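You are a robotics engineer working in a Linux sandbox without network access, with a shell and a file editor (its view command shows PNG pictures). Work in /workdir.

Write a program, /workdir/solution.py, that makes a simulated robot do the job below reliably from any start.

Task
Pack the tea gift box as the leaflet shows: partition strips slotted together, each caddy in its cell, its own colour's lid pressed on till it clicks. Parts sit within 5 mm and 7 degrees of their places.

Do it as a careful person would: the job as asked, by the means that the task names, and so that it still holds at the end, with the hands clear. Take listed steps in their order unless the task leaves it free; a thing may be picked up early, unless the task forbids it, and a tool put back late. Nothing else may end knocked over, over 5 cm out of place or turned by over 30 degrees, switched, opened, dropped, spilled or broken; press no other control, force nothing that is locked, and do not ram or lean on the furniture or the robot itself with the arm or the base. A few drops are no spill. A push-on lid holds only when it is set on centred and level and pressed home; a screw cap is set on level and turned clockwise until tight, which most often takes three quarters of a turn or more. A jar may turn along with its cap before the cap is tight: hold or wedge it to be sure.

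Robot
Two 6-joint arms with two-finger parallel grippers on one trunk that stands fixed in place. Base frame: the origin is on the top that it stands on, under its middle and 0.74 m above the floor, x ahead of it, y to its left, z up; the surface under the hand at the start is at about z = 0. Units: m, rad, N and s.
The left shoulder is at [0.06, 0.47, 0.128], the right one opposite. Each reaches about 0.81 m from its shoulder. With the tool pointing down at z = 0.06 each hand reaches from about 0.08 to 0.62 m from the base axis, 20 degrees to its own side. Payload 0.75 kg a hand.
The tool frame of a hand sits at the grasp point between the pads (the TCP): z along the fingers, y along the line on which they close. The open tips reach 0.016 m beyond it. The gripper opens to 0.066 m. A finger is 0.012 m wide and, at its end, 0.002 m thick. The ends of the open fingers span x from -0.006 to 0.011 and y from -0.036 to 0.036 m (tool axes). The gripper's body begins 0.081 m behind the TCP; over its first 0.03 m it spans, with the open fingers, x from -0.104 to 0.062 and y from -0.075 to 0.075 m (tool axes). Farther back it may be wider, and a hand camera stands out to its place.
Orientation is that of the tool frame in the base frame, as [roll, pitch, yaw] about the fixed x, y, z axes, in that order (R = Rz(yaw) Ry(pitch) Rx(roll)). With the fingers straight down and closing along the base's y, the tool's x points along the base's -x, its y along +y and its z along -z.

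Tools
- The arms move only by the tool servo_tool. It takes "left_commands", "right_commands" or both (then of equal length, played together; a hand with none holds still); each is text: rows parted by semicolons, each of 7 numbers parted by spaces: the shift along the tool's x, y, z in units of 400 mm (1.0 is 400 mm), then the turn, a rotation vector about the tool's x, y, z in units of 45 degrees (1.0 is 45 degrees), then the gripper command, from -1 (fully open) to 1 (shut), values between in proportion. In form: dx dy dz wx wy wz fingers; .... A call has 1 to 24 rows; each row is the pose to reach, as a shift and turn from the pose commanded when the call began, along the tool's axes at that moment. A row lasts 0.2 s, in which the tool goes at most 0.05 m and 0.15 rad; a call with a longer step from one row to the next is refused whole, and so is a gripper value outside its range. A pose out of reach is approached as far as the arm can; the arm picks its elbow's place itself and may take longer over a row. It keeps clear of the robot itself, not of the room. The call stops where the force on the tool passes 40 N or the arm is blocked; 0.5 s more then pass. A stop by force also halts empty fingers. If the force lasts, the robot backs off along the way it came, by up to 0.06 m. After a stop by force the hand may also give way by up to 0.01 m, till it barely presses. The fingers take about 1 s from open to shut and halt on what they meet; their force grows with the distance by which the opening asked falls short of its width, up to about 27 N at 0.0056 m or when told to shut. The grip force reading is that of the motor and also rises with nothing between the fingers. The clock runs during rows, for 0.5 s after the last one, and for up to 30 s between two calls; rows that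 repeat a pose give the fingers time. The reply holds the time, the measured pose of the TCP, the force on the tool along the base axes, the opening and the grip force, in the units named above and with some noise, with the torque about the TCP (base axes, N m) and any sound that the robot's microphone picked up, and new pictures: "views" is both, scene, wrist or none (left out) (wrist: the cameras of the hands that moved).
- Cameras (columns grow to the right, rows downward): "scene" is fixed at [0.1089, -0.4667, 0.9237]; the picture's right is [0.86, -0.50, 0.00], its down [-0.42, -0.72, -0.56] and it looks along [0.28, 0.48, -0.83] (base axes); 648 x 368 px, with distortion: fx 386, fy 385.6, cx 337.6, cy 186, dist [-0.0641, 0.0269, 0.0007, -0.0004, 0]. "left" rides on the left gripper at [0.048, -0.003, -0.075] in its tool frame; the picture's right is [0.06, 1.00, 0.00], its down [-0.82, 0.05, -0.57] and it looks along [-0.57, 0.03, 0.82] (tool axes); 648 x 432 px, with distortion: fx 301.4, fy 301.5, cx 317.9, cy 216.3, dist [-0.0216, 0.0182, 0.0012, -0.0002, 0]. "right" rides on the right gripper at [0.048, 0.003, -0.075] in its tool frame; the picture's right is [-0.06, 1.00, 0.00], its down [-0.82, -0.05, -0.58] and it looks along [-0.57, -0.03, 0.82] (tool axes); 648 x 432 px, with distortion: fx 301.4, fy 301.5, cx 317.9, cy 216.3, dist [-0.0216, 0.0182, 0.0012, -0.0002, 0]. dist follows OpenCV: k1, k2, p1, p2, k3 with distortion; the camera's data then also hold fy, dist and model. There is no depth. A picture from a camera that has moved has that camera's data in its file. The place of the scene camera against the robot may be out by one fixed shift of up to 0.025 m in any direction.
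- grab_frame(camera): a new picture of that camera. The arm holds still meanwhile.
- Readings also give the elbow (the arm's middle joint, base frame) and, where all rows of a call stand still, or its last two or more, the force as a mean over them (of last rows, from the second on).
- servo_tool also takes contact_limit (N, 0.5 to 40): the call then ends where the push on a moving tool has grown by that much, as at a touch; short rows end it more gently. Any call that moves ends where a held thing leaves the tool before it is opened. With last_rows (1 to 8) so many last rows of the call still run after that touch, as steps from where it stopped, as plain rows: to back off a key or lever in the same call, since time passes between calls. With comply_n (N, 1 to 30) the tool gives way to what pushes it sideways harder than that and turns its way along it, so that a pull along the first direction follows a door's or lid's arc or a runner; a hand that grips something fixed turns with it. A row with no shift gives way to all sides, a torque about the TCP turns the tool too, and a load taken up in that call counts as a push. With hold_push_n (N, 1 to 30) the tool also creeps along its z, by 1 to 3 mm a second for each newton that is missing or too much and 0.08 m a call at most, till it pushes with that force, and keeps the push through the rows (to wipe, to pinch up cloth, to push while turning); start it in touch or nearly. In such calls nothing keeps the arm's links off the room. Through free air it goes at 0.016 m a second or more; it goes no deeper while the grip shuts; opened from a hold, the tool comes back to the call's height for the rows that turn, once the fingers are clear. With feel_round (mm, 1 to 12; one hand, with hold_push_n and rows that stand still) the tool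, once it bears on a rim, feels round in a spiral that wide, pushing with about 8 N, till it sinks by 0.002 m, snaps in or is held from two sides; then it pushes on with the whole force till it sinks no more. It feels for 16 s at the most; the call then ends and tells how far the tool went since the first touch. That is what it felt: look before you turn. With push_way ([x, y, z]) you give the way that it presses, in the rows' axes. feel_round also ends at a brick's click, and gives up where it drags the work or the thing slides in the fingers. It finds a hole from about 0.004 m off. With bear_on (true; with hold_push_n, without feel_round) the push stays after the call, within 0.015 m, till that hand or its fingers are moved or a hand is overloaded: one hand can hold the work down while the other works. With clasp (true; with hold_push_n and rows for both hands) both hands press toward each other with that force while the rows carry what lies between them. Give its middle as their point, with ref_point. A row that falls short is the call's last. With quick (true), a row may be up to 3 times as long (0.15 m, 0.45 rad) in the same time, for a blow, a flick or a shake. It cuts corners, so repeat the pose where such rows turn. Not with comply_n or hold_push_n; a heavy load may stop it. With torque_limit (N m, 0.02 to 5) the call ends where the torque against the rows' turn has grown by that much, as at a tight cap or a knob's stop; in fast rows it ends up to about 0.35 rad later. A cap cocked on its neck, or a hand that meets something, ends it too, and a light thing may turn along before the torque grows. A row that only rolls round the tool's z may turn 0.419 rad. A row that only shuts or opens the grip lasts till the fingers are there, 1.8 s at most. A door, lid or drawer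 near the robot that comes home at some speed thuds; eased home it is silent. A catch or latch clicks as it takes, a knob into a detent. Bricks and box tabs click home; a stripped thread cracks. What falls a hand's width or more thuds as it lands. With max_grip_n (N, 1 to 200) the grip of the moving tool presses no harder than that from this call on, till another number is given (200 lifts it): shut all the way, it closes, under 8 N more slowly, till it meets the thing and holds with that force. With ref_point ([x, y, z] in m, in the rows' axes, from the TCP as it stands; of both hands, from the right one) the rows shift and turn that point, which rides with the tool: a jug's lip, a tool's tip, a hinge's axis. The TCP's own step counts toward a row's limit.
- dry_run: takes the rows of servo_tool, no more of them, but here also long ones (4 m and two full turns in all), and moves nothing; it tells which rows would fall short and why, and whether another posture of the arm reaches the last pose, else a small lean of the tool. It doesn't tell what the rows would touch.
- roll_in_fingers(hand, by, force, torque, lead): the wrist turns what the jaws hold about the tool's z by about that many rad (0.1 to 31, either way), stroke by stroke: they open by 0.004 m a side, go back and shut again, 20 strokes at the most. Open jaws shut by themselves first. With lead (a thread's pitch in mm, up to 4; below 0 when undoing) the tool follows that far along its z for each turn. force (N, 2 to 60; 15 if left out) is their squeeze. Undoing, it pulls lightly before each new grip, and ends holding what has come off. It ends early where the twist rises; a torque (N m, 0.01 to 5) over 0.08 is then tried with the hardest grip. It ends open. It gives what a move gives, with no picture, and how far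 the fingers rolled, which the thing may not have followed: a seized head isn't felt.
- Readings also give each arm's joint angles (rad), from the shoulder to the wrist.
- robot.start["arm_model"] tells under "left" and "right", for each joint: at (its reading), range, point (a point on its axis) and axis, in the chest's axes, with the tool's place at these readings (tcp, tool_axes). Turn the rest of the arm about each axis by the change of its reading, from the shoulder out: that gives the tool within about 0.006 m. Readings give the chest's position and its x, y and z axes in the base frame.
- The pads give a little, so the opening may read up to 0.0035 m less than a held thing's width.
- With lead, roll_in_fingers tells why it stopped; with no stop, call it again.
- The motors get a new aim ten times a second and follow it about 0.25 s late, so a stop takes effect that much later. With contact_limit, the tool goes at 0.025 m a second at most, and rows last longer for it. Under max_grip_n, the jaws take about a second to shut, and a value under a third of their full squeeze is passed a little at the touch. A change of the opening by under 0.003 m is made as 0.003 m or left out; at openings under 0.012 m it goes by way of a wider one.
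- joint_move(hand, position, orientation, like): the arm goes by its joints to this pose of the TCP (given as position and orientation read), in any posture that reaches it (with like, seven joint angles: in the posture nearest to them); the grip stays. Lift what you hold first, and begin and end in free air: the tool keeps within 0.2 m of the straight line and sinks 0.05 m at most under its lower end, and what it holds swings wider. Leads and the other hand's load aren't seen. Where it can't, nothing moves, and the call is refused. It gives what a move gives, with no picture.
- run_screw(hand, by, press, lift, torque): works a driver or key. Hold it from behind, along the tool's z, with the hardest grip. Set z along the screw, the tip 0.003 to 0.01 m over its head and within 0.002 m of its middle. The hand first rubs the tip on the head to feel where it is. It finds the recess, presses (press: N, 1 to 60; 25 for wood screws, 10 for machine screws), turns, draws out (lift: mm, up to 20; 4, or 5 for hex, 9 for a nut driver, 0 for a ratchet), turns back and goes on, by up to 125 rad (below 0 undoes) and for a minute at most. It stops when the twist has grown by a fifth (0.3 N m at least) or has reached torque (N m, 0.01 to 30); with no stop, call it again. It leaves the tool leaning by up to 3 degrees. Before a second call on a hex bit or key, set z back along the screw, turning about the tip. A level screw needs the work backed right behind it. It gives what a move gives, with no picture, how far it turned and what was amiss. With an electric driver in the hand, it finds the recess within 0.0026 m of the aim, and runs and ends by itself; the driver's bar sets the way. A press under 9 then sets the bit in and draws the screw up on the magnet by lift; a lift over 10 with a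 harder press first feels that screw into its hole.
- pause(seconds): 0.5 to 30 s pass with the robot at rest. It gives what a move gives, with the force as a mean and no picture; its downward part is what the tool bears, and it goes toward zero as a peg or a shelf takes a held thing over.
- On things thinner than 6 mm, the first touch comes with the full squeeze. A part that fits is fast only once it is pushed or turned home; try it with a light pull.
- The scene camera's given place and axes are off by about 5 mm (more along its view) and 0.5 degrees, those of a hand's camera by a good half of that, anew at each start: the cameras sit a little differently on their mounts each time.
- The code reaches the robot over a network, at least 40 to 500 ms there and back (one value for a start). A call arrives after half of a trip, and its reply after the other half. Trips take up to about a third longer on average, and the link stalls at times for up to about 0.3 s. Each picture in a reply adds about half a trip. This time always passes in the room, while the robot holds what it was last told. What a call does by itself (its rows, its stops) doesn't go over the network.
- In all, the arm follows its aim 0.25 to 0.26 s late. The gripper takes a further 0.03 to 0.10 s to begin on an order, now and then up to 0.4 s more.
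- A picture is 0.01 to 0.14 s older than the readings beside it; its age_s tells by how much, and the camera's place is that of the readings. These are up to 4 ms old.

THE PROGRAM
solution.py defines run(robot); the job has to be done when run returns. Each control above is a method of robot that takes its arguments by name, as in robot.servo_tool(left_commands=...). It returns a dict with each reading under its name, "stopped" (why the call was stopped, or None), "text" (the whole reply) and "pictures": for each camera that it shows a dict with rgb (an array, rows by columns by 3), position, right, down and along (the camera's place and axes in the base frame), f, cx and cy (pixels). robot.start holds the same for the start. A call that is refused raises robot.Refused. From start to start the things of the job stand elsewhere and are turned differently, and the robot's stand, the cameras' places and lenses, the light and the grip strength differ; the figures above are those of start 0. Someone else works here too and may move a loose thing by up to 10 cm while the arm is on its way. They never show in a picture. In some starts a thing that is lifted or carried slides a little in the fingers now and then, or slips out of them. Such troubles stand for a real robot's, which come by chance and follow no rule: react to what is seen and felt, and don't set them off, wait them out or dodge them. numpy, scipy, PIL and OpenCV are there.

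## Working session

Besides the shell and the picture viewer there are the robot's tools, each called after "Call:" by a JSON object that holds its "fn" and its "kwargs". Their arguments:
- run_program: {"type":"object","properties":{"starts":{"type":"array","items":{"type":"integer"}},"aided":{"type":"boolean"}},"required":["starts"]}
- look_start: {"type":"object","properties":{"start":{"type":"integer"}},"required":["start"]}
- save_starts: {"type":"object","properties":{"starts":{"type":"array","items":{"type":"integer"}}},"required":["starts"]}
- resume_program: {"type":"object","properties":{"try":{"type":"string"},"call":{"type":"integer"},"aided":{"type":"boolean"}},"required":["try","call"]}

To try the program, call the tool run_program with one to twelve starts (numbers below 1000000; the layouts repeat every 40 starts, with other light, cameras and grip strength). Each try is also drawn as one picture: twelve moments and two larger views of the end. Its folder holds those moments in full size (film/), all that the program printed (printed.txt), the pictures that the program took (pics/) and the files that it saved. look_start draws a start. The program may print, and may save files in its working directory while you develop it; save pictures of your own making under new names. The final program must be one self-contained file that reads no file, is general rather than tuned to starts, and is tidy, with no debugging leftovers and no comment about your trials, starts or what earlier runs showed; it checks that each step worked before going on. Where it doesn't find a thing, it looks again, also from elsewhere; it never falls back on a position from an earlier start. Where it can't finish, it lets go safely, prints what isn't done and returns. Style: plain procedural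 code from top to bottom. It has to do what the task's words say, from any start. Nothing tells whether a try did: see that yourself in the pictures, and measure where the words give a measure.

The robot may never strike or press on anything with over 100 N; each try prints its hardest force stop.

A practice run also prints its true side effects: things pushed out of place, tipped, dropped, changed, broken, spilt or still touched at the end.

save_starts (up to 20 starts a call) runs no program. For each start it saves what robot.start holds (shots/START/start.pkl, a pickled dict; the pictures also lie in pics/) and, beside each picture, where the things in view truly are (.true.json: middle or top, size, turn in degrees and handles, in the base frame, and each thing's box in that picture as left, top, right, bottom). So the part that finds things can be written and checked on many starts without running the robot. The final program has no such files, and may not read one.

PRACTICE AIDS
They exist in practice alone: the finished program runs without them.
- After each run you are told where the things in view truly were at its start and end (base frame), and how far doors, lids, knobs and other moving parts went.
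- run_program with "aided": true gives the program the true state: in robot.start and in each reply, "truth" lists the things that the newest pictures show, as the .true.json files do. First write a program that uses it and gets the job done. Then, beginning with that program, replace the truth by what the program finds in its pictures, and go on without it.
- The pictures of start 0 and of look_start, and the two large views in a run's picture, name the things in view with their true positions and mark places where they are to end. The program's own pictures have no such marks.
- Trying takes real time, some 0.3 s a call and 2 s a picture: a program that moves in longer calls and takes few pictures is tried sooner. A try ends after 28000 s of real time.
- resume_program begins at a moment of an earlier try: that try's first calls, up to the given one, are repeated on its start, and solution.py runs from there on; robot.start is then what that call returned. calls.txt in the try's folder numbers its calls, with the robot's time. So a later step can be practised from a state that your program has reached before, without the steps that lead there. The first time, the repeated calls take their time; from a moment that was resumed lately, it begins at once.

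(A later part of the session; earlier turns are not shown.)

View /workdir/tmp/ends_hand.png

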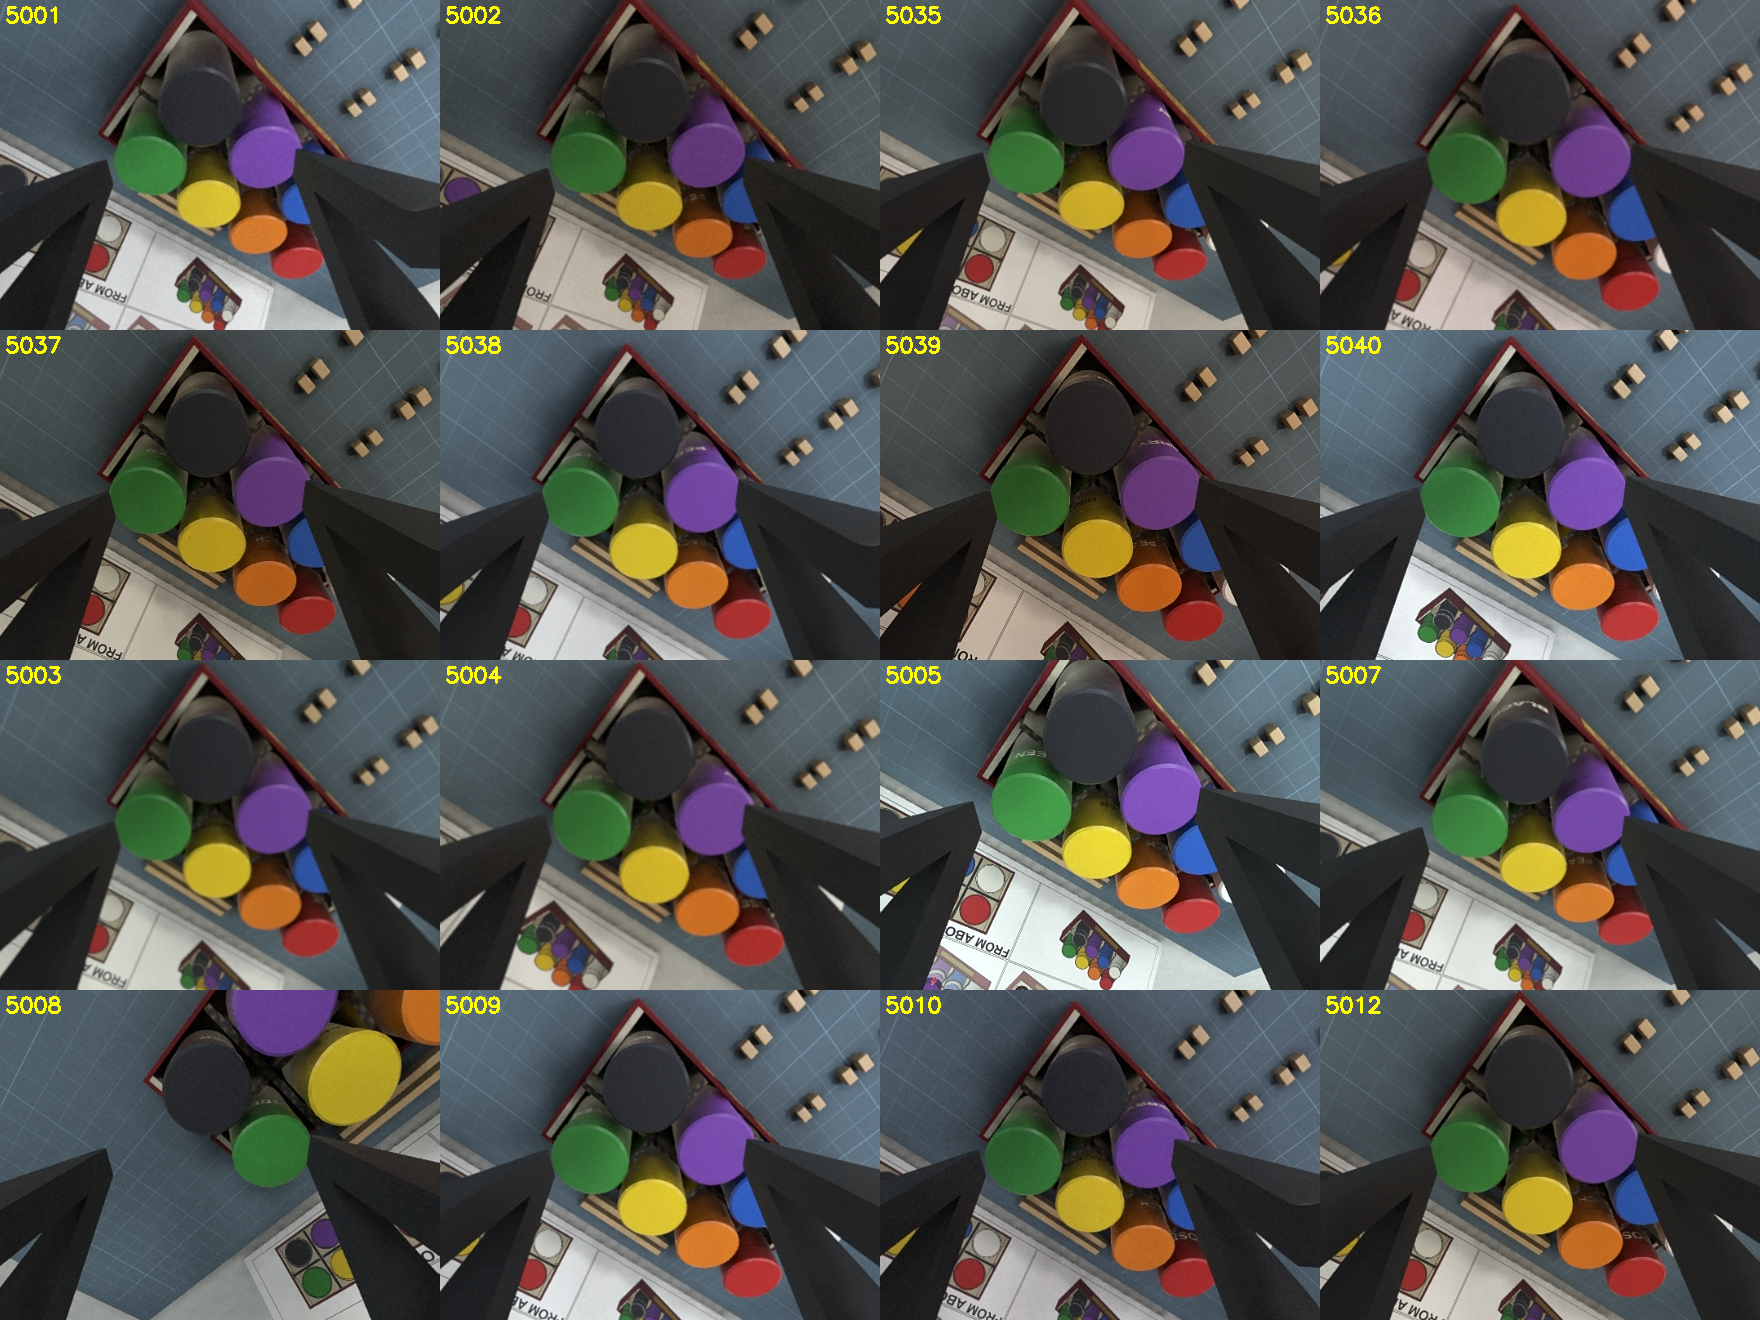

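View /workdir/tmp/ends_film.png

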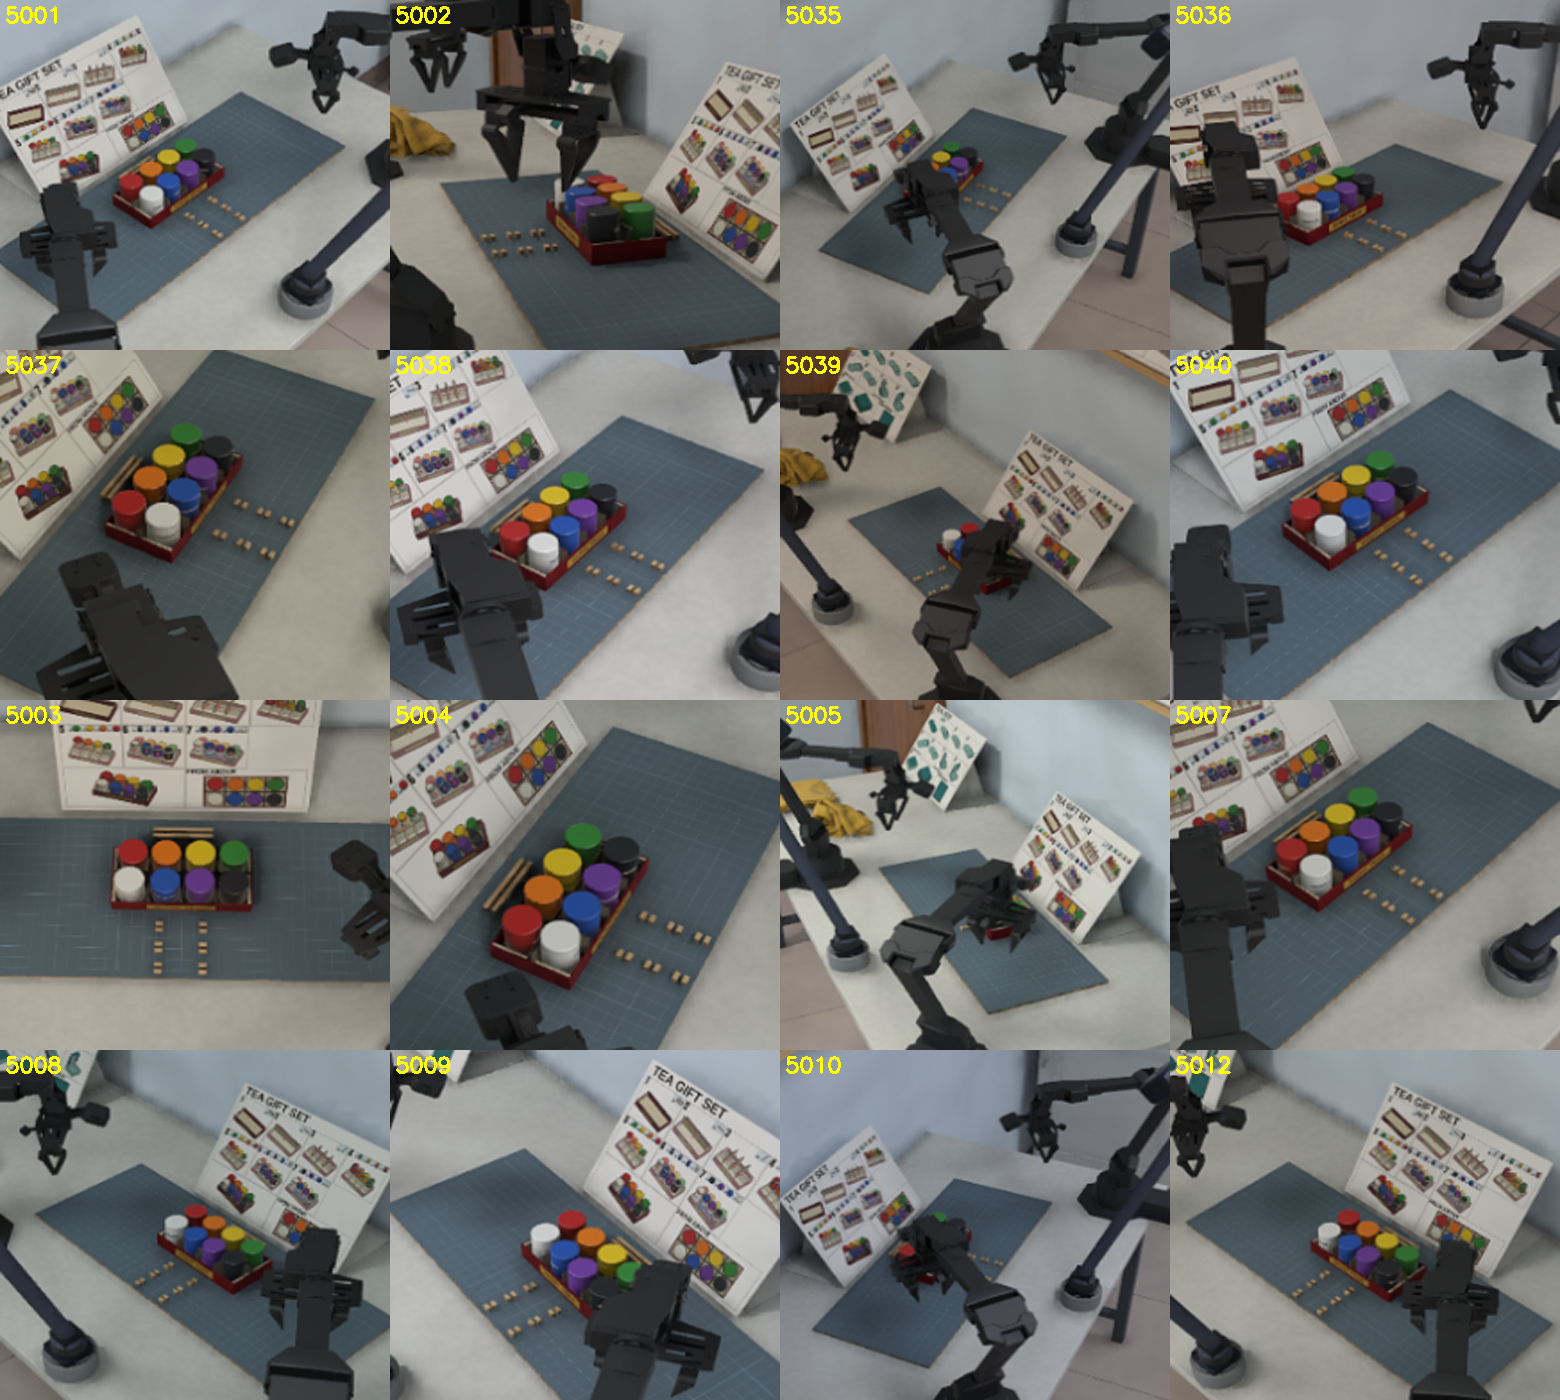

